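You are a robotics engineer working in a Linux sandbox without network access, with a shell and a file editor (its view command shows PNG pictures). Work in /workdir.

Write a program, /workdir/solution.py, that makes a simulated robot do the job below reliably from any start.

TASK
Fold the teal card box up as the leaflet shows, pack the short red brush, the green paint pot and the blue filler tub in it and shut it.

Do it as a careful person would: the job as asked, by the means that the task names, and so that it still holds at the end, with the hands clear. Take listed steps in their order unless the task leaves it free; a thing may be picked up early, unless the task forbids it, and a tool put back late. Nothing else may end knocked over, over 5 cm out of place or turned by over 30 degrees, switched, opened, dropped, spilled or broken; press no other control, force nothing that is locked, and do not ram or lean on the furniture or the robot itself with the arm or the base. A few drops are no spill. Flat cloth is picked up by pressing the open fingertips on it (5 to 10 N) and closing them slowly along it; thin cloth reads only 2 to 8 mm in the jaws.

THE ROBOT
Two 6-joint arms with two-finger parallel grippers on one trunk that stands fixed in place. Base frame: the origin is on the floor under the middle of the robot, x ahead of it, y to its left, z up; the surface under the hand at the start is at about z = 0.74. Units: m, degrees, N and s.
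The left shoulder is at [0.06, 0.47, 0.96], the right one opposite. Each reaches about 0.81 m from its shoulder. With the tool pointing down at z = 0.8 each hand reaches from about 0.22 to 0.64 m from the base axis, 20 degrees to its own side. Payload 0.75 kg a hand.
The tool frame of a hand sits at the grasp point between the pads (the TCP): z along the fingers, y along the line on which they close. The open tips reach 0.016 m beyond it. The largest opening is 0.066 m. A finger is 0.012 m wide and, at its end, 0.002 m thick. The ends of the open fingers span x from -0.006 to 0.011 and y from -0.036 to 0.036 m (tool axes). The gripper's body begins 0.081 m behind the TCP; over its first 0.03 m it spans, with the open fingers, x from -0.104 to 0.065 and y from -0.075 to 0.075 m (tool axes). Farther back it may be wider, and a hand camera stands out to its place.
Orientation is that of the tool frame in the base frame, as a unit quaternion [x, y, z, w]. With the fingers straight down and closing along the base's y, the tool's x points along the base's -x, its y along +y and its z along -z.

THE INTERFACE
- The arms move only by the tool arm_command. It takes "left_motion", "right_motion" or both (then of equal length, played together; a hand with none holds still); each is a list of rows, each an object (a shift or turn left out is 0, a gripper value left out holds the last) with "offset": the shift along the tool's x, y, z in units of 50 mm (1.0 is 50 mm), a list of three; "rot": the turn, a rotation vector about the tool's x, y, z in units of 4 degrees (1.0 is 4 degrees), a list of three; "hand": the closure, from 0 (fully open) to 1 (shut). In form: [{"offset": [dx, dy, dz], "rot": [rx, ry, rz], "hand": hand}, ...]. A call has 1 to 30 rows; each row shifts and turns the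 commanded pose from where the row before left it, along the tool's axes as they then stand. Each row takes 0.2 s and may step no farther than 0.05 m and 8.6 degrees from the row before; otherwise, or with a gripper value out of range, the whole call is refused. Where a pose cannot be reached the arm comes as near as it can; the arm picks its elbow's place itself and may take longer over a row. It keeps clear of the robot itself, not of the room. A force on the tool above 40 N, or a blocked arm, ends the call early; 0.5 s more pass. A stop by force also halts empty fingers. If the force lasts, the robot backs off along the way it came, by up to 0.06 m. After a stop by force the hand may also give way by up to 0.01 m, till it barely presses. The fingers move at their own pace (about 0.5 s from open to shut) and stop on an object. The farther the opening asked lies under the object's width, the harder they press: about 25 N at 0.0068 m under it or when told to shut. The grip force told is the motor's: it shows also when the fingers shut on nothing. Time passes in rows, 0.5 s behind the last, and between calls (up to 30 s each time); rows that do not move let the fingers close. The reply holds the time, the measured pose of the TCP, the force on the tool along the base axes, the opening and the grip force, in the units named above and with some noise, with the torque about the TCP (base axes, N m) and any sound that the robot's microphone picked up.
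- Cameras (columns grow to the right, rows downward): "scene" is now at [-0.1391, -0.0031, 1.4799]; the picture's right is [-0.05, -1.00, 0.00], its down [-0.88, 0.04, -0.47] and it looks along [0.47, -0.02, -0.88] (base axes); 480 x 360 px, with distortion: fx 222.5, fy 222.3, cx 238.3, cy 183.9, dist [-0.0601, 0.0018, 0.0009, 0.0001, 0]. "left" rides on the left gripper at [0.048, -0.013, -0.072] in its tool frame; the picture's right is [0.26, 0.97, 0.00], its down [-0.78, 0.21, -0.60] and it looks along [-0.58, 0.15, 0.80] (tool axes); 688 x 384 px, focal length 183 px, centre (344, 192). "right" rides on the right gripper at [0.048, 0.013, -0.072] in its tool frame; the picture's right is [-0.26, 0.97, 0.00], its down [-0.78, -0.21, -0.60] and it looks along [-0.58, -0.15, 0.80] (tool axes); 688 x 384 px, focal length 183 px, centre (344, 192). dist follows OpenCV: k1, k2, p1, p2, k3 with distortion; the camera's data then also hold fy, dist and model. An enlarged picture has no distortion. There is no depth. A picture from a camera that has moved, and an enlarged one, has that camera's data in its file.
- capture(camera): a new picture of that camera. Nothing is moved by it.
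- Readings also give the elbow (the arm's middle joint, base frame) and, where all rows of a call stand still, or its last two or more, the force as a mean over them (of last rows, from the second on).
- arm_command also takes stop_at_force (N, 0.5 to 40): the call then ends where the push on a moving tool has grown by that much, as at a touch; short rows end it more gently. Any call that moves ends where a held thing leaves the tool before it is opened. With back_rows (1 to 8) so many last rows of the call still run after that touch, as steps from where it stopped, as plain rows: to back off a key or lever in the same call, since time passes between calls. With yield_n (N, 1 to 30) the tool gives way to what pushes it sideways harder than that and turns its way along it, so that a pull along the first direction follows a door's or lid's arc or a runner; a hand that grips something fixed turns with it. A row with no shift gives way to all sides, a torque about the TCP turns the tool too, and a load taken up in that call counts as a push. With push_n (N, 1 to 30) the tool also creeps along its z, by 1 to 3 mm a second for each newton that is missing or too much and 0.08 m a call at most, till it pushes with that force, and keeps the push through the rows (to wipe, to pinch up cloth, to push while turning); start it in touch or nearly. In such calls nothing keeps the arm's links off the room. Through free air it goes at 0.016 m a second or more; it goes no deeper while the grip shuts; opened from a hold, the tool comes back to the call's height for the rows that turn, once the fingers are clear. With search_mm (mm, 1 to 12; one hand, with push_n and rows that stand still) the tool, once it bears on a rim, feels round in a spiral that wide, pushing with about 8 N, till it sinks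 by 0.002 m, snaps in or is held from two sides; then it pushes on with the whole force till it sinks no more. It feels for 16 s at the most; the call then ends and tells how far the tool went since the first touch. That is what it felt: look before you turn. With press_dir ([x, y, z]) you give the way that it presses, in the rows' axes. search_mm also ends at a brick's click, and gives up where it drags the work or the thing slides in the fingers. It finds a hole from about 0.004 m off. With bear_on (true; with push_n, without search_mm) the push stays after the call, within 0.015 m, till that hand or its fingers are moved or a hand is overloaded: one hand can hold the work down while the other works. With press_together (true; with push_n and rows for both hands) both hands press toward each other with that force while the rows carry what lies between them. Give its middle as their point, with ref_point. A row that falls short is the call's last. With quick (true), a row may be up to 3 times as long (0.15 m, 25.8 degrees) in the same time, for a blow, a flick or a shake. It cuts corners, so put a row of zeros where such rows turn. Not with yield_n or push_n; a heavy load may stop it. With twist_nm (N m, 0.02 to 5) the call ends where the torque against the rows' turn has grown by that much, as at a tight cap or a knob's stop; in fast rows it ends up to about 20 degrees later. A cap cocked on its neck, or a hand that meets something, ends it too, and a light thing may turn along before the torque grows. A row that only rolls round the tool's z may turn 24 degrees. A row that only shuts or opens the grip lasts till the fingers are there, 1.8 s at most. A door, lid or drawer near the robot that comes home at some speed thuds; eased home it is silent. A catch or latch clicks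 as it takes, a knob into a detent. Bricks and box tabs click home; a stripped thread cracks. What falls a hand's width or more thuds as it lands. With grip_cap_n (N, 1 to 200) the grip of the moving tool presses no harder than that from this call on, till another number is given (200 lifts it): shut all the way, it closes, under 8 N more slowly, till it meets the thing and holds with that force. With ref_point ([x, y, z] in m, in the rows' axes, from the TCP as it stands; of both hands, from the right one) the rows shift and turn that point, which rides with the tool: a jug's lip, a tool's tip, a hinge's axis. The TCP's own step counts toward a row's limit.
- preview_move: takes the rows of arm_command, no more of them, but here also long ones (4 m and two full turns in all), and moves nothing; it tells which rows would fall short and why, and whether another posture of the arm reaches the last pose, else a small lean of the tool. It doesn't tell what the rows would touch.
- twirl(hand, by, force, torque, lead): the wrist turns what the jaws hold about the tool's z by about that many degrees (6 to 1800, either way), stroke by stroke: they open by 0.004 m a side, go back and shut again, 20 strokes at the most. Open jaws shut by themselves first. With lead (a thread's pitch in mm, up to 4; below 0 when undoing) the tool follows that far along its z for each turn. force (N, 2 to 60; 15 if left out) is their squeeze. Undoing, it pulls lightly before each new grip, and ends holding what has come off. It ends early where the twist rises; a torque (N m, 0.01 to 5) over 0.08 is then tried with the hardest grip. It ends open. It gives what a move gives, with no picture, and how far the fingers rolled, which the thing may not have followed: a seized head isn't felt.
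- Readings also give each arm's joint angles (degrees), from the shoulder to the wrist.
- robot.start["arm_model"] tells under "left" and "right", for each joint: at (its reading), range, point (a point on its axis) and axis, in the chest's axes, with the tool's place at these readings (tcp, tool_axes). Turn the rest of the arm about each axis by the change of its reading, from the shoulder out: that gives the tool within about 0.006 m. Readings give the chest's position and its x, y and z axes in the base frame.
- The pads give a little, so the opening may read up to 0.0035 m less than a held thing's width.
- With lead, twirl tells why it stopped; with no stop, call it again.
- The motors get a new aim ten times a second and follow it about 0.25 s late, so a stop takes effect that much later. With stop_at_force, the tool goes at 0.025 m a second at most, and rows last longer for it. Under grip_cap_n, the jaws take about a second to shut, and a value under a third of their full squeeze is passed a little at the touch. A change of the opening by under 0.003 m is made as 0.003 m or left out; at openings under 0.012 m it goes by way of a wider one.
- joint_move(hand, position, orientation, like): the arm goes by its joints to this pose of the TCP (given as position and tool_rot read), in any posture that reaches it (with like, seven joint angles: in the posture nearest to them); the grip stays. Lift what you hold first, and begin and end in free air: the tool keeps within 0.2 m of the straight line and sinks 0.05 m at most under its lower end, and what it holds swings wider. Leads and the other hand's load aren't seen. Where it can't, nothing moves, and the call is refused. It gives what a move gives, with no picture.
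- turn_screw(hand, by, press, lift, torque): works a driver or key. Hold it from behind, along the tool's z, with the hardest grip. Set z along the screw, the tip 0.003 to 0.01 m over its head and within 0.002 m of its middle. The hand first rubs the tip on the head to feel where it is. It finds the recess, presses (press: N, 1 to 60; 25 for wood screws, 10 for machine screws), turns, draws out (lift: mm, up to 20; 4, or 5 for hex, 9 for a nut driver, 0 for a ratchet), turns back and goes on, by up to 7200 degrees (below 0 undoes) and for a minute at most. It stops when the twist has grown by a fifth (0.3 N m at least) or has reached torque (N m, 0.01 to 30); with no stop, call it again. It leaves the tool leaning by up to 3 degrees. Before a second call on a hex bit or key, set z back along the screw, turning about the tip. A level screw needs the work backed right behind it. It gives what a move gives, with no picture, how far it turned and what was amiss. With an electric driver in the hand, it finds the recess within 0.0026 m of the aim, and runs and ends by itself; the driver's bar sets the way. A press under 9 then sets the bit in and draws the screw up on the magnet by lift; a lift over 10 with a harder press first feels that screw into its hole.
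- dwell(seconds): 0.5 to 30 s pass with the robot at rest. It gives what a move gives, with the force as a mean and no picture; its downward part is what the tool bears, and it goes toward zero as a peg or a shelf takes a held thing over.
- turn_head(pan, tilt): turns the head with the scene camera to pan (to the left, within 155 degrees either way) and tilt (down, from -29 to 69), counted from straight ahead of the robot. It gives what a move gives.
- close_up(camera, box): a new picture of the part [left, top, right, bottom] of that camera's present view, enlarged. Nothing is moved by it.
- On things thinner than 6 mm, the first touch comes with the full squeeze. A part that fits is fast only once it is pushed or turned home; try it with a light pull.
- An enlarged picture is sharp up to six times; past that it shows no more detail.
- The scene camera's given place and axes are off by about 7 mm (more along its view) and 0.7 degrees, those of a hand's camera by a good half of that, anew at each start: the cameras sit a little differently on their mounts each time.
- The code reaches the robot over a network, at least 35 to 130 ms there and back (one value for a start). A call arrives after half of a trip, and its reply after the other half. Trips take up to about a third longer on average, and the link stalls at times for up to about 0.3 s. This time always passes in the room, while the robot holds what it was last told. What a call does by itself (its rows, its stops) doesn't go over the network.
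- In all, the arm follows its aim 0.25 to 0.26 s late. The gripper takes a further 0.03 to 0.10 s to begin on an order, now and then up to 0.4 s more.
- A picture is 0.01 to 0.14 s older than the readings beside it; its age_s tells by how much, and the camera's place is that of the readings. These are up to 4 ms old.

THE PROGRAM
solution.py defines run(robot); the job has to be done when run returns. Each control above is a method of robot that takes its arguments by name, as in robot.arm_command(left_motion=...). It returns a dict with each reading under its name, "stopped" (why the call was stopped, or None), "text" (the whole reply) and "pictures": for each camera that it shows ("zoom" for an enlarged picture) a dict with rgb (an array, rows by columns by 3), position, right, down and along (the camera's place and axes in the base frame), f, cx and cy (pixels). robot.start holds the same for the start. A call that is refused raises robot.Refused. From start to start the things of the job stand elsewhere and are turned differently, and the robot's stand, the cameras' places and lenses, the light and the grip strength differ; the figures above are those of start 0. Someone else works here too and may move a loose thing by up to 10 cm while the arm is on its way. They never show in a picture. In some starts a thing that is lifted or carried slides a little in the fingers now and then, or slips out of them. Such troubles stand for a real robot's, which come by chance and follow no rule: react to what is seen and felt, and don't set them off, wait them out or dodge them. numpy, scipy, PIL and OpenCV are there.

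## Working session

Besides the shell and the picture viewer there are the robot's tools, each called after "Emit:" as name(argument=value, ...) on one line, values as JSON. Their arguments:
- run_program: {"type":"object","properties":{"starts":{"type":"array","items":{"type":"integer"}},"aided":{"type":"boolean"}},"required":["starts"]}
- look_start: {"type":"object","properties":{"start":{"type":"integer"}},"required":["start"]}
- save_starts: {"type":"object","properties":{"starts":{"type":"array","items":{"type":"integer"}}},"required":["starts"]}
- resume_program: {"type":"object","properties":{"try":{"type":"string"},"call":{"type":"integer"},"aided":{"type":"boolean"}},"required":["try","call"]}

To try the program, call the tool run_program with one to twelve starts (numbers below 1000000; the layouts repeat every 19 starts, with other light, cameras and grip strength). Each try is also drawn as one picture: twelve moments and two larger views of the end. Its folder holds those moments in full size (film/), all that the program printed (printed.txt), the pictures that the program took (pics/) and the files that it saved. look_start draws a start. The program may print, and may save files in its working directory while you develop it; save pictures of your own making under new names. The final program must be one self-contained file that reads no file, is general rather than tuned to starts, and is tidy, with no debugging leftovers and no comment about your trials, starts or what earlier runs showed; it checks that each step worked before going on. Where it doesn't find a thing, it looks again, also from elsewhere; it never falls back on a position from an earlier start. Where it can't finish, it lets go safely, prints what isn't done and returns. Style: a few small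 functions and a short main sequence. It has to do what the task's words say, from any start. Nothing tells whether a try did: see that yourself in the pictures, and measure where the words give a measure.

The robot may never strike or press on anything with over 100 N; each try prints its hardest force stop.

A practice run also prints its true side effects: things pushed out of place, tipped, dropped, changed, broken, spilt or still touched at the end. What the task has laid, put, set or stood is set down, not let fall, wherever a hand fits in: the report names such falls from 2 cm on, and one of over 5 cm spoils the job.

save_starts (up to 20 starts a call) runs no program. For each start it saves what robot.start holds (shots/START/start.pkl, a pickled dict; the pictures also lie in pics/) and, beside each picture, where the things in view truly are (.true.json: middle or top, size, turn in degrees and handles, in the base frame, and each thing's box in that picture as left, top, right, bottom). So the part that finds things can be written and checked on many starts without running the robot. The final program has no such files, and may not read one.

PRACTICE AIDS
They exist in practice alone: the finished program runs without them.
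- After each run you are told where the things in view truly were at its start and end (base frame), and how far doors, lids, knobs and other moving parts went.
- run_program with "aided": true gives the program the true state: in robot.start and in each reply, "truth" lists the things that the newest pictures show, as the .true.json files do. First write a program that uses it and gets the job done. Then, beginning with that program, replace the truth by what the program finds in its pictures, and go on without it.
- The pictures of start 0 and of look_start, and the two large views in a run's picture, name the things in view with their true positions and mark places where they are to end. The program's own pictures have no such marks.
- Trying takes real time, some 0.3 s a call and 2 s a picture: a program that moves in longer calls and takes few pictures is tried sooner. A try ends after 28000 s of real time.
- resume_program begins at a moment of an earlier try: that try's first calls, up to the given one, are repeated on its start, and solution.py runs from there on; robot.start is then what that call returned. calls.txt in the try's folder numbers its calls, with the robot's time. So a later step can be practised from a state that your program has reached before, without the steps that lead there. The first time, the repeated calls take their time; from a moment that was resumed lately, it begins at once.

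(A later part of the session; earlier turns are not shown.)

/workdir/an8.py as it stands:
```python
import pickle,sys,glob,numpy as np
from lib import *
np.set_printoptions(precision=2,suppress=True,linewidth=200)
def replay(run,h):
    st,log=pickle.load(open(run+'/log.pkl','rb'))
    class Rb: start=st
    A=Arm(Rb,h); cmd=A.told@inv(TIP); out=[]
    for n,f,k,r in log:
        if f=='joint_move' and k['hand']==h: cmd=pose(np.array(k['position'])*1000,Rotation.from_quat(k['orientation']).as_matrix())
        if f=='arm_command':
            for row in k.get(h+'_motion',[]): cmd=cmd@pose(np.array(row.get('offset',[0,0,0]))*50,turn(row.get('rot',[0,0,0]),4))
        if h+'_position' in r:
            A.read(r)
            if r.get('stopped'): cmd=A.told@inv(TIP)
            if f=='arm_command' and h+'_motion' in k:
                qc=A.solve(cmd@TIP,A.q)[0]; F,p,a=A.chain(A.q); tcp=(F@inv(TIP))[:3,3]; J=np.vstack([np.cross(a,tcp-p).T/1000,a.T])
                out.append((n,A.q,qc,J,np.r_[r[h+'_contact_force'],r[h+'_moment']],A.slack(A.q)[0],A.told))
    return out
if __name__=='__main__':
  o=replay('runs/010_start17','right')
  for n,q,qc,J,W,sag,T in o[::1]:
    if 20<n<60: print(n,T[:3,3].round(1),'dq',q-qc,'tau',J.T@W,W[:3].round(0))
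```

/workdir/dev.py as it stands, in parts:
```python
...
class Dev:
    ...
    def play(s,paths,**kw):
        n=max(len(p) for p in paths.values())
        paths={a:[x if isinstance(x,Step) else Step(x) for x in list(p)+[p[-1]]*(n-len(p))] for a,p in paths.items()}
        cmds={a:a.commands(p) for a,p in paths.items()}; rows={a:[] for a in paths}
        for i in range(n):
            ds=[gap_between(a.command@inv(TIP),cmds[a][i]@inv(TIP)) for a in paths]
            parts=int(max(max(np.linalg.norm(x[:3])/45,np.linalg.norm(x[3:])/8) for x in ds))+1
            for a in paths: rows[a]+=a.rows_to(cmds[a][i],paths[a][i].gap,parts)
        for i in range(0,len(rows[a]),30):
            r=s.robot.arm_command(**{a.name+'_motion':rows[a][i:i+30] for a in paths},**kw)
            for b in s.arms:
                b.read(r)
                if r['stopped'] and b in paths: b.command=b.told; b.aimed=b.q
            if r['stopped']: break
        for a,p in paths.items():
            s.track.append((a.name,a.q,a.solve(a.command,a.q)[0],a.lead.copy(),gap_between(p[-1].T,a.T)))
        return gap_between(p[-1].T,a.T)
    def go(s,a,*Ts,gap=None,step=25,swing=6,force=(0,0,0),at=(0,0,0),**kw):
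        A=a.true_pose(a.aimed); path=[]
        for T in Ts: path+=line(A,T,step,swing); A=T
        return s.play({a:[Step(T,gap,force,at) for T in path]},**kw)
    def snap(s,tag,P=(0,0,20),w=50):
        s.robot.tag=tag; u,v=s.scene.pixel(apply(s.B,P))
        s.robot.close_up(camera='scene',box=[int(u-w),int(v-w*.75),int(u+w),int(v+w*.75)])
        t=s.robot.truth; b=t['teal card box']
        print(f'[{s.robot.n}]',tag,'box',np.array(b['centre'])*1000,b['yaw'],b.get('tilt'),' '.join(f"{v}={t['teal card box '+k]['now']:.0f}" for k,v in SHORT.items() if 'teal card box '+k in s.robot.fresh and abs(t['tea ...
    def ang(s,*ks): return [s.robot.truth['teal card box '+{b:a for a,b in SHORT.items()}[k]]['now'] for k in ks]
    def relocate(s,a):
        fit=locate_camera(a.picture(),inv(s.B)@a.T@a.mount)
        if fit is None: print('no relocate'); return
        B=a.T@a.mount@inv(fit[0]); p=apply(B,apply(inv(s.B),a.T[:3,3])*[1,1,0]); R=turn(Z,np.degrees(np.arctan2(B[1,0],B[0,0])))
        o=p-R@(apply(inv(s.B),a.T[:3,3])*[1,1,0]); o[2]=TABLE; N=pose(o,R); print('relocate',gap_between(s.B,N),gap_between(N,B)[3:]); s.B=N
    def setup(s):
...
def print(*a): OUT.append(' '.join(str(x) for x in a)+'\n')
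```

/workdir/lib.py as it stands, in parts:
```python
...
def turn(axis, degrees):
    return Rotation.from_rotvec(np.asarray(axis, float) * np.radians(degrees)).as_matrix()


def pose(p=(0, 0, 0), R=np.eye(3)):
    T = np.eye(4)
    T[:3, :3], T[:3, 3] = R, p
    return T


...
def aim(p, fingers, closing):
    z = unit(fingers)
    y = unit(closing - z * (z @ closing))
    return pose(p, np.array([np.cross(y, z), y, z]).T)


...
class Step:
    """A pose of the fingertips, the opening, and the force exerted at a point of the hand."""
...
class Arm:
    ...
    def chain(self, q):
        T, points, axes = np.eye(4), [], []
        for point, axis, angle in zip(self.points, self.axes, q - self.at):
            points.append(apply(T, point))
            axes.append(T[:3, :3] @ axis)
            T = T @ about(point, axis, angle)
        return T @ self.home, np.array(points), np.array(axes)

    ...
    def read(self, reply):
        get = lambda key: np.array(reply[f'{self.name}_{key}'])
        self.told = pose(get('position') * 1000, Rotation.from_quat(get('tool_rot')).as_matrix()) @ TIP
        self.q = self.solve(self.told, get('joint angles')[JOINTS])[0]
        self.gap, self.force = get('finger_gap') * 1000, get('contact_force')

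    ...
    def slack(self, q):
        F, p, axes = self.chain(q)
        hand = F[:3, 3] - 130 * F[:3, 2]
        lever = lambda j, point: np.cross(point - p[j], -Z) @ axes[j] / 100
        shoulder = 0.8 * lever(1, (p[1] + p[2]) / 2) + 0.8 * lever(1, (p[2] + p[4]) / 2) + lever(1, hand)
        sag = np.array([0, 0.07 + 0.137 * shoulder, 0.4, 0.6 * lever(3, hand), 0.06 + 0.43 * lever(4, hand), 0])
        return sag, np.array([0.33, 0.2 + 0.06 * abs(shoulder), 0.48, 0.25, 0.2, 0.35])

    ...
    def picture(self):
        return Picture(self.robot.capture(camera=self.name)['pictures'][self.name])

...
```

View /workdir/pics/m.png

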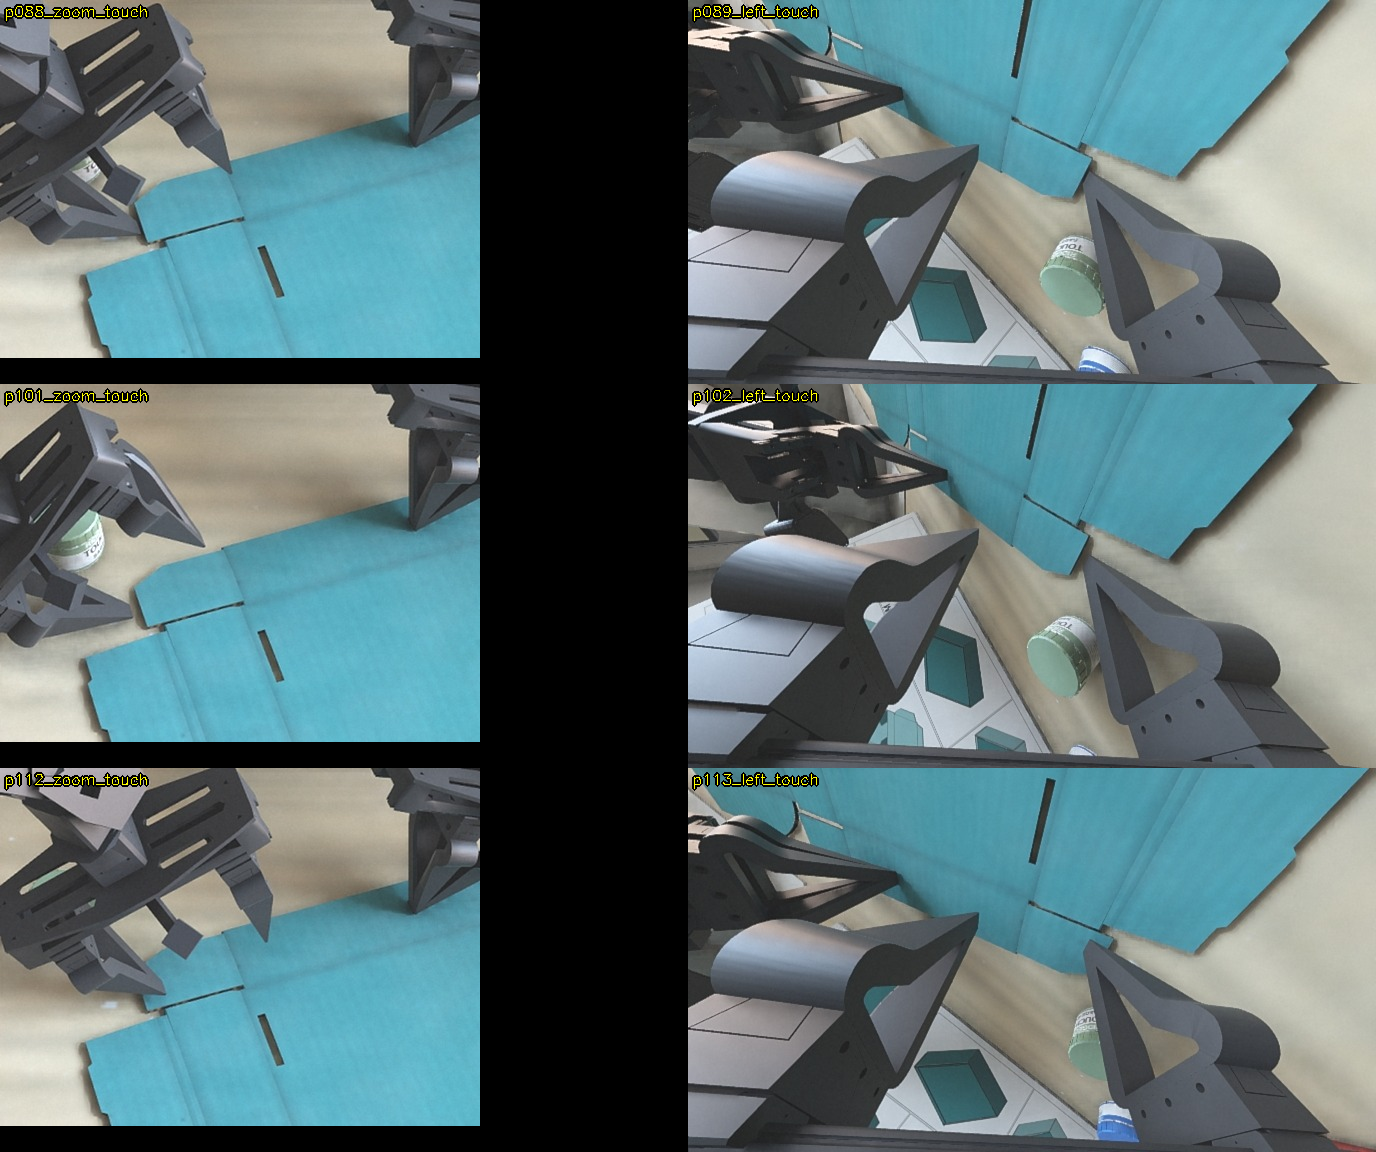

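```bash
cd /workdir && python3 - <<'E'
from an8 import *
o=replay('runs/012_start0','left')
for n,q,qc,J,W,sag,T in o:
    if n>82 and n<108: print(n,T[:3,3].round(1),q.round(0),'dq',(q-qc).round(1),'tau',(J.T@W).round(1),W[:3].round(0))
E
```

```text
84 [366.5  91.2 781. ] [ 46.  28. 111.  40.  17.  22.] dq [-0.2  0.4  1.  -0.7  0.3  0.5] tau [ 0.4 -0.8  2.  -0.1  1.1  0.1] [-6.  6.  5.]
85 [366.8  90.3 754.8] [ 46.  32. 111.  52.  14.  10.] dq [-0.3  0.4  1.   0.8  0.1 -0.8] tau [ 0.  -1.8  1.3 -0.1  0.8  0. ] [-5.  6.  7.]
86 [367.   90.  754.3] [ 46.  32. 111.  52.  14.   9.] dq [-0.3 -0.1  0.8  1.   0.1 -1.2] tau [-0.6 -3.7  1.6 -0.3  0.8 -0.1] [-6. 10. 13.]
87 [369.6  85.8 754.8] [ 46.  33. 110.  48.  15.  14.] dq [-1.3 -0.1  1.6  0.1  0.5 -0.4] tau [-0.8 -3.2  4.  -0.4  1.6  0. ] [-11.  15.  15.]
90 [370.2  84.9 754.5] [ 46.  33. 109.  48.  15.  15.] dq [-0.9  0.2  1.3 -0.8  0.4  0.6] tau [-1.  -1.7  4.1 -0.4  1.5  0. ] [-9. 14. 11.]
91 [370.1  83.2 755. ] [ 46.  33. 109.  48.  15.  14.] dq [-0.8  1.6  1.2  0.5  0.2 -1.2] tau [-0.9  2.3  2.5 -0.3  0.3 -0. ] [-1.  4. -3.]
92 [370.3  83.2 755.2] [ 46.  33. 109.  47.  15.  16.] dq [-0.7  1.8  1.1 -0.7 -0.   0.5] tau [-1.3  3.3  1.8 -0.3 -0.1 -0. ] [ 2.  2. -7.]
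93 [370.3  83.2 755.5] [ 46.  33. 109.  47.  15.  16.] dq [-0.6  1.9  1.2 -0.4 -0.3  0.2] tau [-0.9  3.1  1.8 -0.2  0.  -0. ] [ 1.  1. -6.]
94 [370.2  83.3 757.4] [ 46.  32. 109.  46.  15.  16.] dq [-0.6  1.9  1.3 -0.2 -0.2 -0.2] tau [-0.6  3.5  2.8 -0.3  0.4 -0.1] [-1.  3. -6.]
95 [370.3  83.  759.9] [ 46.  32. 109.  45.  15.  18.] dq [-0.6  1.8  1.3 -0.5 -0.2  0.1] tau [-0.6  3.3  2.5 -0.3  0.3 -0.1] [-0.  3. -6.]
96 [370.4  81.8 764.8] [ 46.  32. 109.  43.  16.  19.] dq [-0.6  1.7  1.3 -0.4 -0.1  0.1] tau [-0.5  3.1  2.2 -0.3  0.2 -0.1] [ 0.  2. -6.]
97 [360.3  97.5 784.8] [ 42.  27. 122. 112.  21. -52.] dq [ 0.3  1.7 -0.1 -0.  -0.4  0.1] tau [-0.7  1.  -2.1  0.4 -0.4  0. ] [ 7. -6. -5.]
98 [359.7  97.  758.9] [ 42.  32. 121. 121.  23. -62.] dq [ 0.2  0.3  0.9 -0.  -0.4 -0. ] tau [ 0.2 -2.3  1.1 -0.2  0.3  0.1] [-5.  5.  8.]
99 [360.2  96.8 758.8] [ 42.  32. 121. 121.  24. -62.] dq [ 0.1 -0.2  0.7  0.1 -0.1 -0.2] tau [ 0.5 -3.6  2.3 -0.4  0.5  0.1] [-9. 10. 14.]
100 [362.   95.6 759.4] [ 42.  32. 120. 119.  23. -59.] dq [0. 0. 0. 0. 0. 0.] tau [-0.1 -0.5 -0.9  0.1  0.  -0. ] [ 1. -2.  0.]
103 [363.9  81.9 767. ] [ 43.  32. 119. 121.  23. -61.] dq [-0.3 -0.4  0.8  0.5  0.1 -0.6] tau [-0.2 -1.1  1.6 -0.2 -0.2  0. ] [-4.  6.  5.]
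104 [364.4  81.  768.7] [ 43.  32. 119. 121.  23. -60.] dq [-0.3  0.9  0.5  0.5  0.1 -0.6] tau [-0.1  2.5  1.5 -0.2 -0.7 -0. ] [-0.  0. -5.]
105 [364.4  80.9 769.7] [ 43.  32. 119. 120.  23. -60.] dq [-0.3  0.9  0.4  0.8  0.1 -1. ] tau [ 0.4  2.9  1.4 -0.3 -0.6 -0.1] [-0. -1. -6.]
106 [364.5  80.8 769.9] [ 43.  32. 119. 120.  23. -60.] dq [-0.3  1.   0.2  1.   0.2 -1.2] tau [-0.2  2.2  0.6 -0.1 -0.6 -0.1] [ 2. -1. -6.]
107 [365.1  79.9 773.1] [ 43.  31. 119. 120.  23. -60.] dq [-0.2  0.9  0.1  1.6  0.3 -1.8] tau [-0.5  2.7 -0.3  0.1 -0.7 -0. ] [ 5. -4. -8.]
```

```bash
cd /workdir && python3 - <<'E'
d=open('dev.py').read()
d=d.replace("if r['stopped'] and b in paths: b.command=b.told; b.aimed=b.q","if r['stopped'] and b in paths: b.command=b.chain(b.q-b.slack(b.q)[0])[0]; b.aimed=b.q")
open('dev.py','w').write(d)
s=open('lib.py').read()
s=s.replace("self.gap, self.force = get('finger_gap') * 1000, get('contact_force')","self.gap, self.force, self.grip = get('finger_gap') * 1000, get('contact_force'), get('grip_force')")
open('lib.py','w').write(s)
E
cat > exp/e10.py <<'E'
def cs(a): return np.cos(np.radians(a)),np.sin(np.radians(a))
def fold(d,A,H,Lp,keys,P,tries,G=60):
    def ramp(x,z,t,S=0,F=0,a=0):
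        c=np.array([cs(t)[0],0,-cs(t)[1]]); T=H@aim(np.array([x,0,z])-c*G/2,[c[2],0,-c[0]],c*sg)
        return Step(T,G,H[:3,:3]@[-S*cs(a)[0],0,-F-S*cs(a)[1]],[0,sg*G/2,0])
    sg=1 if A.name=='left' else -1
    pol=lambda r,a,t,S=0:ramp(r*cs(a)[0]+1.4*cs(a)[1],1.4+r*cs(a)[1]-1.4*cs(a)[0],t,S,0,a)
    rep=lambda tag,e:print(tag,d.ang(*keys),round(A.gap,1),A.grip,e,A.force)
    for t,S in tries:
        d.go(A,ramp(Lp+3,30,t).T,gap=G); d.go(A,ramp(Lp+3,4,t).T,step=5)
        rep('down',d.play({A:[ramp(Lp+3,1,t,0,F) for F in (1,3,3)]}))
        rep('touch',d.play({A:[ramp(x,1,t,s,3) for x,s in zip(np.linspace(Lp+3,Lp,6),np.linspace(0,S,6))]+[ramp(Lp,1,t,S,3)]})); d.snap('touch',P,35); A.picture()
        last=0
        for a in (3,6,9,12,16,20,25,30,40,50):
            rep(a,d.play({A:[pol(Lp,x,t,S) for x in np.linspace(last,a,4)[1:]]})); last=a
            if a>5 and d.ang(*keys)[0]<a/4: break
        else: break
        d.go(A,ramp(Lp+3,40,t).T)
    else: return
    d.snap('lifted',P,35); A.picture()
    rep('release',d.play({A:[pol(Lp,50,t,S/2),pol(Lp,50,t),pol(Lp+5,50,t),pol(Lp+10,40,t),pol(Lp+10,20,t),pol(Lp+10,4,t)]}))
    if d.ang(*keys)[0]<8: return
    r=Lp*.7; rep('under',d.play({A:[pol(x,5,t) for x in np.linspace(Lp+10,r,6)]}))
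    for top in (60,90,110,130):
        rep(f'top{top}',d.play({A:[pol(r,a,t) for a in np.arange(10,top+1,5)]})); d.snap(f'top{top}',P,35)
        rep('rest',d.play({A:[pol(r,a,t) for a in np.arange(top,9,-5)]}))
    for i in range(3): d.robot.dwell(seconds=20); print(d.ang(*keys))
    d.go(A,ramp(Lp+3,30,t).T,ramp(Lp+3,90,t).T)
def experiment(d):
    d.setup(); L,R=d.L,d.R
    hold=lambda z:d.B@aim([108,-30,z],[0,.4,-1],Y)
    d.go(R,hold(30),gap=0); d.go(R,hold(3),step=5); d.play({R:[Step(hold(2.8),0,[0,0,-F]) for F in (5,10,15,18)]})
    fold(d,L,d.B@pose([105,83.3,0],turn(Z,90)),60.7,('LF','LS'),(105,83,20),((10,7),(20,10)))
    d.go(R,hold(80)); d.go(R,aim([300,-300,900],-Z,Y))
    hold=lambda z:d.B@aim([20,30,z],[0,-.5,-1],Y)
    d.go(L,hold(100),gap=0); d.relocate(L); d.go(L,hold(30)); d.go(L,hold(3),step=5); d.play({L:[Step(hold(2.8),0,[0,0,-F]) for F in (5,10,15,20)]})
    d.go(R,d.B@aim([110,-65,100],-Z,-X))
    fold(d,R,d.B@pose([86.5,-65,0]),45.2,('LS','LF'),(100,-30,20),((0,9),(5,12)))
E
./mk e10
```

```text
(no output)
```

Emit:
run_program(starts=[0], aided=true)

```text
start 0: the program ran to its end; ended at 200 s after 89 calls; force stops 0; side effects: kit box is still touched; picture: runs/013_start0/film.png
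truly, at the start (base frame, m): teal card box middle [0.324, -0.05, 0.741], turned -160.0 degrees; short red brush middle [0.38, 0.311, 0.748], turned -38.0 degrees; teal card box inside top [0.325, -0.051, 0.743], turned -160.0 degrees; green paint pot middle [0.413, 0.16, 0.757], turned 0.0 degrees; blue filler tub middle [0.491, 0.271, 0.754], turned 42.0 degrees; teal card box left front ear middle [0.388, 0.093, 0.742], turned to -0.0 degrees (shut 90.0, open 0.0); teal card box inner wall middle [0.269, 0.101, 0.742], turned to -0.0 degrees (shut 90.0, open 0.0); teal card box wall top middle [0.278, 0.077, 0.742], turned to -0.0 degrees (shut 90.0, open 0.0); teal card box right side middle [0.222, -0.087, 0.741], turned to 0.0 degrees (shut 90.0, open 0.0); leaflet middle [0.644, 0.089, 0.873], turned -90.0 degrees; teal card box front wall middle [0.287, 0.053, 0.742], turned to 0.0 degrees (shut 90.0, open 0.0); teal card box back wall middle [0.362, -0.152, 0.741], turned to 0.0 degrees (shut 90.0, open 0.0); teal card box right front ear middle [0.183, 0.018, 0.742], turned to 0.0 degrees (shut 90.0, open 0.0); teal card box right back ear middle [0.259, -0.189, 0.741], turned to 0.0 degrees (shut 90.0, open 0.0); teal card box left side middle [0.427, -0.012, 0.741], turned to 0.0 degrees (shut 90.0, open 0.0); teal card box left back ear middle [0.464, -0.114, 0.742], turned to 0.0 degrees (shut 90.0, open 0.0)
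truly, at the end (base frame, m): teal card box middle [0.332, -0.059, 0.741], turned -163.0 degrees; short red brush middle [0.38, 0.311, 0.748], turned -38.0 degrees; teal card box inside top [0.332, -0.061, 0.743], turned -163.0 degrees; green paint pot middle [0.413, 0.16, 0.757], turned 0.0 degrees; blue filler tub middle [0.491, 0.271, 0.754], turned 42.0 degrees; teal card box left back ear middle [0.467, -0.132, 0.742], turned to 0.5 degrees (shut 90.0, open 0.0); teal card box front wall middle [0.3, 0.045, 0.742], turned to 0.0 degrees (shut 90.0, open 0.0); teal card box left side middle [0.436, -0.028, 0.742], turned to 0.4 degrees (shut 90.0, open 0.0); teal card box wall top middle [0.293, 0.07, 0.742], turned to -0.0 degrees (shut 90.0, open 0.0); teal card box left front ear middle [0.407, 0.068, 0.764], turned to 52.7 degrees (shut 90.0, open 0.0); teal card box inner wall middle [0.285, 0.095, 0.742], turned to 0.1 degrees (shut 90.0, open 0.0); teal card box back wall middle [0.363, -0.164, 0.741], turned to 0.0 degrees (shut 90.0, open 0.0); teal card box right side middle [0.227, -0.091, 0.742], turned to 0.0 degrees (shut 90.0, open 0.0); teal card box right front ear middle [0.195, 0.016, 0.742], turned to 0.0 degrees (shut 90.0, open 0.0); teal card box left lid wing middle [0.489, -0.238, 0.742], turned to 0.0 degrees (shut 90.0, open 0.0); teal card box right back ear middle [0.259, -0.195, 0.742], turned to 0.1 degrees (shut 90.0, open 0.0)
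truly, parts that move: teal card box left front ear turns from 90 (shut) to 0 (open) degrees: -0 at the start, -0 to 99.2 on the way, 52.7 at the end; teal card box inner wall turns from 90 (shut) to 0 (open) degrees: -0 at the start, -0 to 0.1 on the way, 0.1 at the end; teal card box wall top turns from 90 (shut) to 0 (open) degrees: -0 at the start, -0 to -0 on the way, -0 at the end; teal card box right side turns from 90 (shut) to 0 (open) degrees: 0 at the start, 0 to 0 on the way, 0 at the end; teal card box front wall turns from 90 (shut) to 0 (open) degrees: 0 at the start, 0 to 0 on the way, 0 at the end; teal card box back wall turns from 90 (shut) to 0 (open) degrees: 0 at the start, 0 to 0.1 on the way, 0 at the end; teal card box right front ear turns from 90 (shut) to 0 (open) degrees: 0 at the start, 0 to 0 on the way, 0 at the end; teal card box right back ear turns from 90 (shut) to 0 (open) degrees: 0 at the start, 0 to 0.1 on the way, 0.1 at the end
```

```bash
cd /workdir && ./o | tail -n +13
```

```text
down [0.0, -0.0] 59.9 0.1 [-2.7 -0.5  1.2  0.1 -0.2 -0.2] [-2.7  3.1  9.3]
touch [0.0, -0.0] 61.0 2.7 [-2.  -2.8  1.6 -0.2  0.2  0. ] [-6.2 11.4  6.2]
[32] touch box [325. -49. 741.] -160.0 0 
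3 [0.2, -0.0] 61.4 3.0 [-1.8 -3.  -0.4 -0.2  0.1  0.2] [-0.9  5.  -6.7]
6 [3.2, -0.0] 61.4 3.6 [-1.7 -3.1 -0.5 -0.2  0.1  0.1] [ 0.2  2.  -6.3]
9 [5.0, -0.0] 61.4 4.0 [-1.7 -2.9 -1.9 -0.4  0.1  0.1] [ 0.1  3.7 -6.6]
12 [8.6, -0.0] 60.8 2.4 [-1.8 -2.3 -1.6 -0.1  0.   0.2] [-1.3  5.8 -5.7]
16 [13.1, -0.0] 60.8 1.6 [-2.1 -2.1 -1.  -0.1  0.1  0.2] [-2.4  5.2 -6.3]
20 [16.5, -0.0] 60.8 1.8 [-2.2 -2.  -1.8 -0.1  0.1  0.2] [-2.2  6.3 -5.9]
25 [21.4, -0.0] 60.8 2.6 [-2.5 -1.5 -1.8 -0.4 -0.1  0.1] [-1.9  6.4 -4.3]
30 [26.1, -0.0] 60.7 1.6 [-2.7 -1.1 -2.4 -0.1  0.2 -0. ] [-1.7  6.2 -5. ]
40 [36.5, -0.0] 60.7 2.0 [-3.  -0.8 -2.1  0.   0.2 -0.1] [-2.8  7.1 -2.9]
50 [44.3, -0.0] 60.7 1.6 [-3.5  0.9 -3.9  0.6  0.3  0.1] [-9.2 13.5  4.6]
[44] lifted box [325. -49. 741.] -160.0 0 LF=44
release [18.2, -0.0] 59.9 0.0 [-0.6  0.3 -0.2 -0.1  0.  -0.1] [ 1.8 -2.6  3.7]
under [16.8, -0.0] 61.6 4.0 [-3.2  8.8 -2.   1.1  1.1  0.1] [-12.4  17.5   8.9]
top60 [61.2, -0.0] 60.1 0.3 [-0.2  2.6 -1.3  0.4 -0.  -0.1] [-6.3  9.8  1.6]
[49] top60 box [325. -49. 741.] -160.0 0 LF=61
rest [33.5, -0.0] 60.1 0.9 [ 0.6  0.8 -0.6  0.  -0.1 -0. ] [ 1.1 -0.9  3. ]
top90 [86.5, -0.0] 60.1 0.3 [-0.5  2.7 -1.2  0.4  0.2 -0.1] [-9.1 11.4  0.7]
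[52] top90 box [325. -49. 741.] -160.0 0 LF=86
rest [42.3, -0.0] 59.9 0.1 [ 0.2 -0.1 -0.2 -0.2 -0.3 -0. ] [ 1.8 -2.3  2.4]
top110 [94.4, -0.1] 57.6 0.2 [0.9 9.2 0.5 1.  0.3 0.1] [-14.9  23.    7.2]
[55] top110 box [328. -52. 741.] -161.0 0 LF=94
rest [48.4, -0.0] 59.9 0.0 [-0.3  0.5 -0.9 -0.2 -0.3  0.1] [ 0.8 -3.6  3.6]
top130 [99.2, -0.1] 56.5 0.0 [ 5.5 11.1  2.3  1.   0.4  1. ] [-17.5  28.2  10.3]
[58] top130 box [336. -57. 741.] -162.0 0 LF=99
rest [53.0, -0.0] 59.9 0.1 [-0.7 -0.5 -1.4 -0.1 -0.   0.1] [ 0.7 -3.4  3.3]
[53.0, -0.0]
[53.0, -0.0]
[52.9, -0.0]
relocate [ 8.7 -7.4  0.   0.   0.  -2.3] [-0.2  0.1  0. ]
down [0.1, 52.8] 60.5 1.2 [-0.8 -0.9  2.6 -0.2 -0.1  0. ] [ 2.5  1.3 12.5]
touch [-0.0, 52.8] 60.8 2.1 [-2.2 -0.4  3.   0.2  0.2 -0.3] [13.6  6.3  0.9]
[76] touch box [334. -58. 741.] -162.0 0 LF=53
3 [-0.0, 52.8] 60.3 1.6 [-6.4  0.3  2.1 -0.4  0.9 -0. ] [10.1  5.   0.5]
6 [0.0, 52.8] 60.1 0.8 [-9.6  1.1  0.1 -0.5  1.1  0.1] [11.   6.6 -0.8]
down [0.0, 52.8] 59.9 0.5 [-1.  -1.2  0.   0.3  0.   0.2] [-5.9 -5.   6.4]
touch [0.1, 52.8] 62.1 6.0 [-2.4 -0.8  0.8  0.5  0.6 -0.5] [16.1  6.5 -1.4]
[85] touch box [334. -58. 741.] -162.0 0 LF=53
3 [0.0, 52.8] 61.9 5.0 [-3.3 -2.  -0.4  0.1  0.9 -0.8] [17.2  7.7 -4.5]
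6 [0.1, 52.8] 61.9 5.5 [-4.3 -3.1 -2.5  0.   1.  -0.8] [18.   8.2 -4.8]
```

```bash
cd /workdir && cat > exp/e11.py <<'E'
def cs(a): return np.cos(np.radians(a)),np.sin(np.radians(a))
def fold(d,A,H,Lp,keys,P,tries,tops,G=60):
    def ramp(x,z,t,S=0,F=0,a=0,G=G):
        c=np.array([cs(t)[0],0,-cs(t)[1]]); T=H@aim(np.array([x,0,z])-c*G/2,[c[2],0,-c[0]],c*sg)
        return Step(T,G,H[:3,:3]@[-S*cs(a)[0],0,-F-S*cs(a)[1]],[0,sg*G/2,0])
    sg=1 if A.name=='left' else -1
    pol=lambda r,a,t,S=0,G=G,F=0:ramp(r*cs(a)[0]+1.4*cs(a)[1],1.4+r*cs(a)[1]-1.4*cs(a)[0],t,S,F,a,G)
    rep=lambda tag,e:print(tag,d.ang(*keys),round(A.gap,1),A.grip,e,A.force)
    for t,S in tries:
        d.go(A,ramp(Lp+5,30,t).T,gap=G); d.go(A,ramp(Lp+5,4,t).T,step=5)
        rep('down',d.play({A:[ramp(Lp+5,1,t,0,F) for F in (1,3,3)]}))
        rep('touch',d.play({A:[ramp(x,1,t,s,3) for x,s in zip(np.linspace(Lp+5,Lp,6),np.linspace(0,S,6))]+[ramp(Lp,1,t,S,3)]})); d.snap('touch',P,35); A.picture()
        last=0
        for a in (6,12,20,30,40,50,60):
            rep(a,d.play({A:[pol(Lp,x,t,S*min(1,30/a),F=-2) for x in np.linspace(last,a,5)[1:]]})); last=a
            if a>15 and d.ang(*keys)[0]<a/4: break
        else: break
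        d.go(A,ramp(Lp+5,40,t).T)
    else: return
    d.snap('lifted',P,35); A.picture()
    rep('release',d.play({A:[pol(Lp,60,t),pol(Lp+5,60,t),pol(Lp+10,50,t),pol(Lp+10,40,t),pol(Lp+10,20,t),pol(Lp+10,4,t)]}))
    if d.ang(*keys)[0]<8: return
    r=Lp*.75; rep('under',d.play({A:[pol(x,7,t) for x in np.linspace(Lp+10,r,6)]}))
    rep('80',d.play({A:[pol(r,a,t) for a in np.arange(10,81,5)]}))
    rep('rest',d.play({A:[pol(r,a,t) for a in np.arange(80,19,-5)]}))
    d.play({A:[pol(r+25,20,t)]*2}); d.play({A:[pol(r+25,20,t,G=g) for g in np.linspace(G,0,6)]})
    tl=lambda a:np.interp(a,[20,110,170],[t,0,0])
    for top,wait in tops:
        rep(f'top{top}',d.play({A:[pol(r,a-4,tl(a),G=0) for a in np.arange(20,top+1,5)]})); d.snap(f'top{top}',P,35)
        if wait: d.robot.dwell(seconds=wait)
        rep('rest',d.play({A:[pol(r,a-4,tl(a),G=0) for a in np.arange(top,19,-5)]}))
    d.go(A,pol(r+25,20,t,G=0).T,pol(r+55,70,t,G=0).T)
def experiment(d):
    d.setup(); L,R=d.L,d.R
    hold=lambda z:d.B@aim([20,50,z],[0,-.55,-1],Y)
    d.go(L,hold(100),gap=30); d.go(L,hold(30)); d.go(L,hold(3),step=5); d.play({L:[Step(hold(2.8),30,[0,0,-F]) for F in (5,10,15,20)]})
    d.go(R,d.B@aim([110,-70,80],-Z,-X),gap=60); d.relocate(R)
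    fold(d,R,d.B@pose([86.5,-70,0]),45.2,('LS','LF'),(100,-30,20),((0,10),(5,13)),((100,0),(100,25),(120,0),(135,0),(150,0),(165,0)))
    d.go(L,hold(100))
    d.robot.dwell(seconds=30); d.snap('end')
E
./mk e11
```

```text
(no output)
```

Emit:
run_program(starts=[0], aided=true)

```text
start 0: the program ran to its end; ended at 105 s after 53 calls; force stops 0; side effects: none; picture: runs/014_start0/film.png
truly, at the start (base frame, m): teal card box middle [0.324, -0.05, 0.741], turned -160.0 degrees; short red brush middle [0.38, 0.311, 0.748], turned -38.0 degrees; teal card box inside top [0.325, -0.051, 0.743], turned -160.0 degrees; green paint pot middle [0.413, 0.16, 0.757], turned 0.0 degrees; blue filler tub middle [0.491, 0.271, 0.754], turned 42.0 degrees; teal card box left front ear middle [0.388, 0.093, 0.742], turned to -0.0 degrees (shut 90.0, open 0.0); teal card box inner wall middle [0.269, 0.101, 0.742], turned to -0.0 degrees (shut 90.0, open 0.0); teal card box wall top middle [0.278, 0.077, 0.742], turned to -0.0 degrees (shut 90.0, open 0.0); teal card box right side middle [0.222, -0.087, 0.741], turned to 0.0 degrees (shut 90.0, open 0.0); leaflet middle [0.644, 0.089, 0.873], turned -90.0 degrees; teal card box front wall middle [0.287, 0.053, 0.742], turned to 0.0 degrees (shut 90.0, open 0.0); teal card box back wall middle [0.362, -0.152, 0.741], turned to 0.0 degrees (shut 90.0, open 0.0); teal card box right front ear middle [0.183, 0.018, 0.742], turned to 0.0 degrees (shut 90.0, open 0.0); teal card box right back ear middle [0.259, -0.189, 0.741], turned to 0.0 degrees (shut 90.0, open 0.0); teal card box left side middle [0.427, -0.012, 0.741], turned to 0.0 degrees (shut 90.0, open 0.0); teal card box left back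 ear middle [0.464, -0.114, 0.742], turned to 0.0 degrees (shut 90.0, open 0.0)
truly, at the end (base frame, m): teal card box middle [0.319, -0.055, 0.741], turned -163.0 degrees; short red brush middle [0.38, 0.311, 0.748], turned -38.0 degrees; teal card box inside top [0.319, -0.057, 0.743], turned -163.0 degrees; green paint pot middle [0.413, 0.16, 0.757], turned 0.0 degrees; blue filler tub middle [0.491, 0.271, 0.754], turned 42.0 degrees; teal card box left back ear middle [0.455, -0.127, 0.742], turned to 0.1 degrees (shut 90.0, open 0.0); teal card box left side middle [0.423, -0.023, 0.742], turned to 0.6 degrees (shut 90.0, open 0.0); teal card box front wall middle [0.287, 0.05, 0.742], turned to 0.1 degrees (shut 90.0, open 0.0); teal card box back wall middle [0.35, -0.159, 0.742], turned to 0.0 degrees (shut 90.0, open 0.0); teal card box wall top middle [0.28, 0.075, 0.742], turned to -0.0 degrees (shut 90.0, open 0.0); teal card box left front ear middle [0.391, 0.084, 0.742], turned to 0.1 degrees (shut 90.0, open 0.0); teal card box inner wall middle [0.272, 0.099, 0.742], turned to -0.0 degrees (shut 90.0, open 0.0); teal card box left lid wing middle [0.476, -0.233, 0.742], turned to 0.0 degrees (shut 90.0, open 0.0); teal card box right side middle [0.214, -0.086, 0.742], turned to 0.1 degrees (shut 90.0, open 0.0); teal card box right front ear middle [0.182, 0.021, 0.742], turned to 0.0 degrees (shut 90.0, open 0.0); teal card box lid middle [0.38, -0.259, 0.742], turned to -0.0 degrees (shut 90.0, open 0.0)
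truly, parts that move: teal card box left front ear turns from 90 (shut) to 0 (open) degrees: -0 at the start, -0 to 0.1 on the way, 0.1 at the end; teal card box inner wall turns from 90 (shut) to 0 (open) degrees: -0 at the start, -0 to -0 on the way, -0 at the end; teal card box wall top turns from 90 (shut) to 0 (open) degrees: -0 at the start, -0 to -0 on the way, -0 at the end; teal card box right side turns from 90 (shut) to 0 (open) degrees: 0 at the start, 0 to 0.1 on the way, 0.1 at the end; teal card box front wall turns from 90 (shut) to 0 (open) degrees: 0 at the start, 0 to 0.1 on the way, 0.1 at the end; teal card box back wall turns from 90 (shut) to 0 (open) degrees: 0 at the start, 0 to 0.1 on the way, 0 at the end; teal card box right front ear turns from 90 (shut) to 0 (open) degrees: 0 at the start, 0 to 0 on the way, 0 at the end; teal card box right back ear turns from 90 (shut) to 0 (open) degrees: 0 at the start, 0 to 0 on the way, 0 at the end
```

```bash
cd /workdir && ./o | tail -n +13
```

```text
relocate [ 1.7 -6.5  0.   0.   0.  -0.7] [-0.3  0.4  0. ]
down [0.1, 0.0] 60.5 1.5 [ 0.6 -2.4  2.8 -0.1 -0.1 -0.3] [-2.3 -3.  11.2]
touch [-0.0, 0.1] 61.0 2.5 [-2.4 -1.3  3.   0.2  0.2 -0.4] [8.6 1.8 3.2]
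[35] touch box [327. -56. 741.] -161.0 0 
6 [0.0, 0.1] 60.5 1.3 [-9.1  1.5 -0.1 -0.1  1.  -0.3] [11.8  7.4 -1.7]
12 [0.0, 0.1] 60.3 0.5 [-15.8   2.8  -4.2  -0.6   1.7   0.2] [ 7.   4.2 -3.1]
20 [0.0, 0.1] 59.9 0.1 [-22.3   4.7 -10.1  -1.    2.3   0.9] [ 9.9 10.1 -5.6]
down [0.0, 0.1] 59.2 0.0 [-0.9 -1.3  0.1 -0.1  0.1  0.1] [2.2 2.8 9.3]
touch [0.1, 0.1] 62.3 5.3 [-3.1 -1.4  0.8  0.1  0.8 -0.8] [ 4.6 -6.8  1.6]
[45] touch box [326. -56. 741.] -161.0 0 
6 [0.3, 0.1] 61.9 5.5 [-4.1 -3.3 -2.4 -0.3  1.1 -0.9] [19.6  9.1 -4.4]
12 [0.9, 0.1] 61.9 5.0 [-5.8 -5.3 -6.3 -0.6  1.4 -0.9] [20.7  9.9 -5.7]
20 [3.6, 0.1] 61.9 4.7 [ -6.7  -8.  -10.   -1.2   2.   -0.9] [13.5  3.3 -7. ]
[53] end box [319. -55. 741.] -163.0 0 LS=1
```

```bash
cd /workdir && python3 - <<'E'
s=open('exp/e11.py').read()
s=s[:s.index('def experiment')]
s=s.replace("""    r=Lp*.75; rep('under',d.play({A:[pol(x,7,t) for x in np.linspace(Lp+10,r,6)]}))
    rep('80',d.play({A:[pol(r,a,t) for a in np.arange(10,81,5)]}))
    rep('rest',d.play({A:[pol(r,a,t) for a in np.arange(80,19,-5)]}))
""","""    r=Lp*.75; rep('under',d.play({A:[pol(x,7,t) for x in np.linspace(Lp+10,r,6)]}))
    for top,wait,rr in ((75,0,r),(75,0,r),(75,20,r),(75,20,r),(75,0,25)):
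        rep(f'top{top}',d.play({A:[pol(r,a,t) for a in np.arange(20,top+1,5)]+[pol(x,top,t) for x in np.linspace(r,rr,4)]}))
        if wait: A.read(d.robot.dwell(seconds=wait)); rep('held',0)
        rep('rest',d.play({A:[pol(x,top,t) for x in np.linspace(rr,r,4)]+[pol(r,a,t) for a in np.arange(top,19,-5)]}))
""").replace("[t,0,0]","[30,25,0]").replace("pol(r+25,20,t,G=g) for g in np.linspace(G,0,6)","pol(r+25,20,30-g/3,G=g) for g in np.linspace(G,0,6)")
s+='''def experiment(d):
    d.setup(); L,R=d.L,d.R
    hold=lambda z:d.B@aim([100,-70,z],[0,.5,-1],Y)
    d.go(R,hold(30),gap=30); d.go(R,hold(3),step=5); d.play({R:[Step(hold(2.8),30,[0,0,-F]) for F in (5,10,15,18)]})
    fold(d,L,d.B@pose([105,83.3,0],turn(Z,90)),60.7,('LF','LS'),(105,83,20),((10,7),(20,10)),((100,0),(120,0),(120,25),(135,0),(150,0),(165,0),(175,0)))
    d.go(R,hold(100))
    d.robot.dwell(seconds=30); d.snap('end')
'''
open('exp/e12.py','w').write(s)
E
./mk e12
```

```text
(no output)
```

Emit:
run_program(starts=[0], aided=true)

```text
start 0: the program ran to its end; ended at 286 s after 86 calls; force stops 0; side effects: none; picture: runs/015_start0/film.png
truly, at the start (base frame, m): teal card box middle [0.324, -0.05, 0.741], turned -160.0 degrees; short red brush middle [0.38, 0.311, 0.748], turned -38.0 degrees; teal card box inside top [0.325, -0.051, 0.743], turned -160.0 degrees; green paint pot middle [0.413, 0.16, 0.757], turned 0.0 degrees; blue filler tub middle [0.491, 0.271, 0.754], turned 42.0 degrees; teal card box left front ear middle [0.388, 0.093, 0.742], turned to -0.0 degrees (shut 90.0, open 0.0); teal card box inner wall middle [0.269, 0.101, 0.742], turned to -0.0 degrees (shut 90.0, open 0.0); teal card box wall top middle [0.278, 0.077, 0.742], turned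 to -0.0 degrees (shut 90.0, open 0.0); teal card box right side middle [0.222, -0.087, 0.741], turned to 0.0 degrees (shut 90.0, open 0.0); leaflet middle [0.644, 0.089, 0.873], turned -90.0 degrees; teal card box front wall middle [0.287, 0.053, 0.742], turned to 0.0 degrees (shut 90.0, open 0.0); teal card box back wall middle [0.362, -0.152, 0.741], turned to 0.0 degrees (shut 90.0, open 0.0); teal card box right front ear middle [0.183, 0.018, 0.742], turned to 0.0 degrees (shut 90.0, open 0.0); teal card box right back ear middle [0.259, -0.189, 0.741], turned to 0.0 degrees (shut 90.0, open 0.0); teal card box left side middle [0.427, -0.012, 0.741], turned to 0.0 degrees (shut 90.0, open 0.0); teal card box left back ear middle [0.464, -0.114, 0.742], turned to 0.0 degrees (shut 90.0, open 0.0)
truly, at the end (base frame, m): teal card box middle [0.328, -0.045, 0.742], turned -161.0 degrees; short red brush middle [0.38, 0.311, 0.748], turned -38.0 degrees; teal card box inside top [0.329, -0.046, 0.743], turned -161.0 degrees; green paint pot middle [0.413, 0.16, 0.757], turned 0.0 degrees; blue filler tub middle [0.491, 0.271, 0.754], turned 42.0 degrees; teal card box left front ear middle [0.406, 0.066, 0.77], turned to 97.2 degrees (shut 90.0, open 0.0); teal card box left back ear middle [0.466, -0.113, 0.742], turned to 0.0 degrees (shut 90.0, open 0.0); teal card box left side middle [0.432, -0.01, 0.742], turned to 0.0 degrees (shut 90.0, open 0.0); teal card box front wall middle [0.293, 0.059, 0.742], turned to -0.0 degrees (shut 90.0, open 0.0); teal card box wall top middle [0.285, 0.083, 0.742], turned to -0.0 degrees (shut 90.0, open 0.0); teal card box inner wall middle [0.277, 0.108, 0.742], turned to -0.0 degrees (shut 90.0, open 0.0); teal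 card box back wall middle [0.363, -0.148, 0.742], turned to 0.1 degrees (shut 90.0, open 0.0); teal card box left lid wing middle [0.492, -0.218, 0.742], turned to 0.0 degrees (shut 90.0, open 0.0); teal card box lid middle [0.397, -0.247, 0.742], turned to -0.2 degrees (shut 90.0, open 0.0); teal card box right back ear middle [0.26, -0.182, 0.742], turned to 0.3 degrees (shut 90.0, open 0.0); leaflet middle [0.644, 0.089, 0.873], turned -90.0 degrees
truly, parts that move: teal card box left front ear turns from 90 (shut) to 0 (open) degrees: -0 at the start, -0 to 172 on the way, 97.2 at the end; teal card box inner wall turns from 90 (shut) to 0 (open) degrees: -0 at the start, -0 to -0 on the way, -0 at the end; teal card box wall top turns from 90 (shut) to 0 (open) degrees: -0 at the start, -0 to -0 on the way, -0 at the end; teal card box right side turns from 90 (shut) to 0 (open) degrees: 0 at the start, 0 to 0 on the way, -0 at the end; teal card box front wall turns from 90 (shut) to 0 (open) degrees: 0 at the start, 0 to 0 on the way, -0 at the end; teal card box back wall turns from 90 (shut) to 0 (open) degrees: 0 at the start, 0 to 0.2 on the way, 0.1 at the end; teal card box right front ear turns from 90 (shut) to 0 (open) degrees: 0 at the start, 0 to 0 on the way, -0 at the end; teal card box right back ear turns from 90 (shut) to 0 (open) degrees: 0 at the start, 0 to 0.3 on the way, 0.3 at the end
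```

```bash
cd /workdir && ./o | tail -n +13
```

```text
down [0.0, 0.1] 59.8 0.0 [-0.9 -0.3  0.9 -0.1 -0.   0.2] [-1.   2.7  7.1]
touch [-0.0, 0.1] 61.2 2.9 [-1.5 -1.8  1.2 -0.1  0.1  0.3] [-8.3 13.6  5.5]
[32] touch box [327. -46. 741.] -161.0 0 LB=1
6 [4.9, 0.1] 61.4 4.0 [-1.8 -1.7  0.8  0.1 -0.2  0.1] [-1.8  7.  -6.5]
12 [10.0, 0.1] 61.4 3.1 [-1.7 -1.4 -0.2  0.1 -0.2  0. ] [-3.1  8.2 -5.7]
20 [18.5, 0.1] 61.0 2.5 [-1.9 -1.2  0.3 -0.1 -0.3  0.1] [-2.4  7.1 -5.4]
30 [28.7, 0.1] 61.0 2.3 [-1.9 -1.4 -0.2 -0.1  0.1 -0.1] [-2.5  8.7 -3.1]
40 [41.4, 0.1] 60.5 1.0 [-2.2 -2.1  1.9 -0.3  0.  -0.3] [-2.6  5.  -4.1]
50 [17.5, 0.1] 59.9 0.0 [-1.8 -3.4  1.1 -0.3 -0.1  0.1] [-6.8 10.9  1.5]
60 [17.5, 0.1] 59.9 0.0 [-1.6 -1.2  0.3 -0.4  0.  -0. ] [-6.9 10.   1.6]
[41] lifted box [327. -46. 741.] -161.0 0 LF=18 LB=2
release [17.5, 0.1] 59.9 0.0 [ 0.2  1.2  0.4 -0.2  0.  -0.1] [ 2.  -2.7  3.1]
under [12.2, 0.0] 61.6 3.5 [-3.   9.5 -4.2  1.5  1.   0. ] [-12.4  17.1   4.6]
top75 [75.1, 0.1] 60.1 0.6 [ 0.   2.1 -0.4  0.4  0.1  0. ] [-7.3 10.6  1. ]
rest [39.1, 0.1] 59.9 0.0 [ 0.  -1.1  1.5  0.1 -0.1 -0.1] [ 0.  -2.2  2.9]
top75 [75.3, 0.1] 60.1 0.0 [-1.   1.4 -1.1  0.5  0.1 -0.1] [-7.9 10.8  1.7]
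rest [41.2, 0.1] 59.9 0.1 [-0.8 -0.8 -0.2  0.1 -0.1 -0.1] [ 1.7 -2.2  3.4]
top75 [75.1, 0.1] 60.1 0.3 [-0.4  1.7 -1.3  0.3  0.2 -0.1] [-7.6 11.1  2.6]
held [77.3, 0.1] 60.1 0.2 0 [-4.8  7.7  0.7]
rest [44.3, 0.1] 59.9 0.1 [ 0.1 -0.8  0.6 -0.  -0.2 -0.1] [ 0.1 -2.4  2.5]
top75 [75.6, 0.1] 60.1 0.1 [ 1.   1.6 -1.1  0.3  0.2  0. ] [-8.1 11.2  1.3]
held [78.0, 0.1] 60.1 0.2 0 [-2.9  4.6  1.3]
rest [44.6, 0.1] 59.9 0.2 [ 0.  -1.4  0.4  0.  -0.4 -0.2] [ 1.3 -2.6  4. ]
top75 [77.0, 0.1] 60.1 0.2 [ 1.4  1.4 -0.   0.7  0.2 -0.4] [-8.2 11.3  3.6]
rest [44.7, 0.1] 59.9 0.1 [ 0.8 -0.7  0.4  0.2 -0.1 -0.3] [ 0.7 -1.5  3.9]
top100 [98.0, 0.1] 0.0 18.0 [ 0.5  1.5 -0.5  0.2  0.3 -0.2] [-6.   8.6  2. ]
[60] top100 box [328. -45. 741.] -161.0 0 LF=98 LB=2
rest [50.0, 0.1] 0.0 18.1 [ 1.8  1.1  1.1  0.3 -0.2  0. ] [ 1.5 -1.8  2.6]
top120 [117.6, 0.1] 0.0 17.4 [ 0.7  2.1  0.8  0.2 -0.  -0.3] [-6.8  9.9  3.1]
[63] top120 box [328. -45. 741.] -161.0 0 LF=118 LB=2
rest [59.7, 0.1] 0.0 17.6 [ 1.2 -0.3 -0.2  0.4 -0.2  0. ] [ 0.7 -1.4  2.9]
top120 [119.9, 0.1] 0.0 17.3 [ 1.   0.7 -1.1  0.2 -0.1 -0.1] [-6.7 10.   2.5]
[66] top120 box [328. -45. 741.] -161.0 0 LF=120 LB=2
rest [72.5, 0.1] 0.0 17.2 [ 1.6  0.1  0.   0.6 -0.2  0. ] [ 2.  -2.6  3.2]
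top135 [135.1, 0.1] 0.0 17.7 [ 0.3  1.2 -1.4  0.3 -0.2  0.1] [-7.5 11.6  2.8]
[70] top135 box [328. -45. 741.] -161.0 0 LF=135 LB=2
rest [75.9, 0.1] 0.0 17.2 [-0.1 -0.1  0.2  0.4 -0.2 -0.1] [ 1.4 -1.5  2.1]
top150 [150.2, 0.1] 0.0 17.5 [ 0.1  1.2 -1.3  0.3  0.  -0.1] [-8.4 13.2  2.1]
[73] top150 box [328. -44. 741.] -161.0 0 LF=150 LB=2
rest [81.9, 0.1] 0.0 17.2 [ 0.3  0.6 -0.6  0.3 -0.4 -0.3] [ 1.7 -1.2  3.2]
top165 [166.5, 0.1] 0.0 17.2 [ 0.1  0.5 -2.2  0.3 -0.1 -0.1] [-9.2 14.3  2.5]
[76] top165 box [329. -44. 741.] -161.0 0 LF=167 LB=2
rest [90.1, 0.1] 0.0 18.2 [ 1.1 -0.4 -1.7  0.4 -0.3 -0.2] [ 1.6 -2.8  2.2]
top175 [172.0, 0.1] 0.0 17.5 [ 1.4 -0.4  1.2  0.5 -0.3 -0.2] [-10.8  16.4   6.3]
[80] top175 box [329. -44. 741.] -161.0 0 LF=172 LB=2
rest [97.2, 0.1] 0.0 17.3 [ 0.6 -0.9 -1.3  0.7 -0.3 -0. ] [ 0.9 -1.6  3.2]
[86] end box [328. -45. 742.] -161.0 0 LF=97
```

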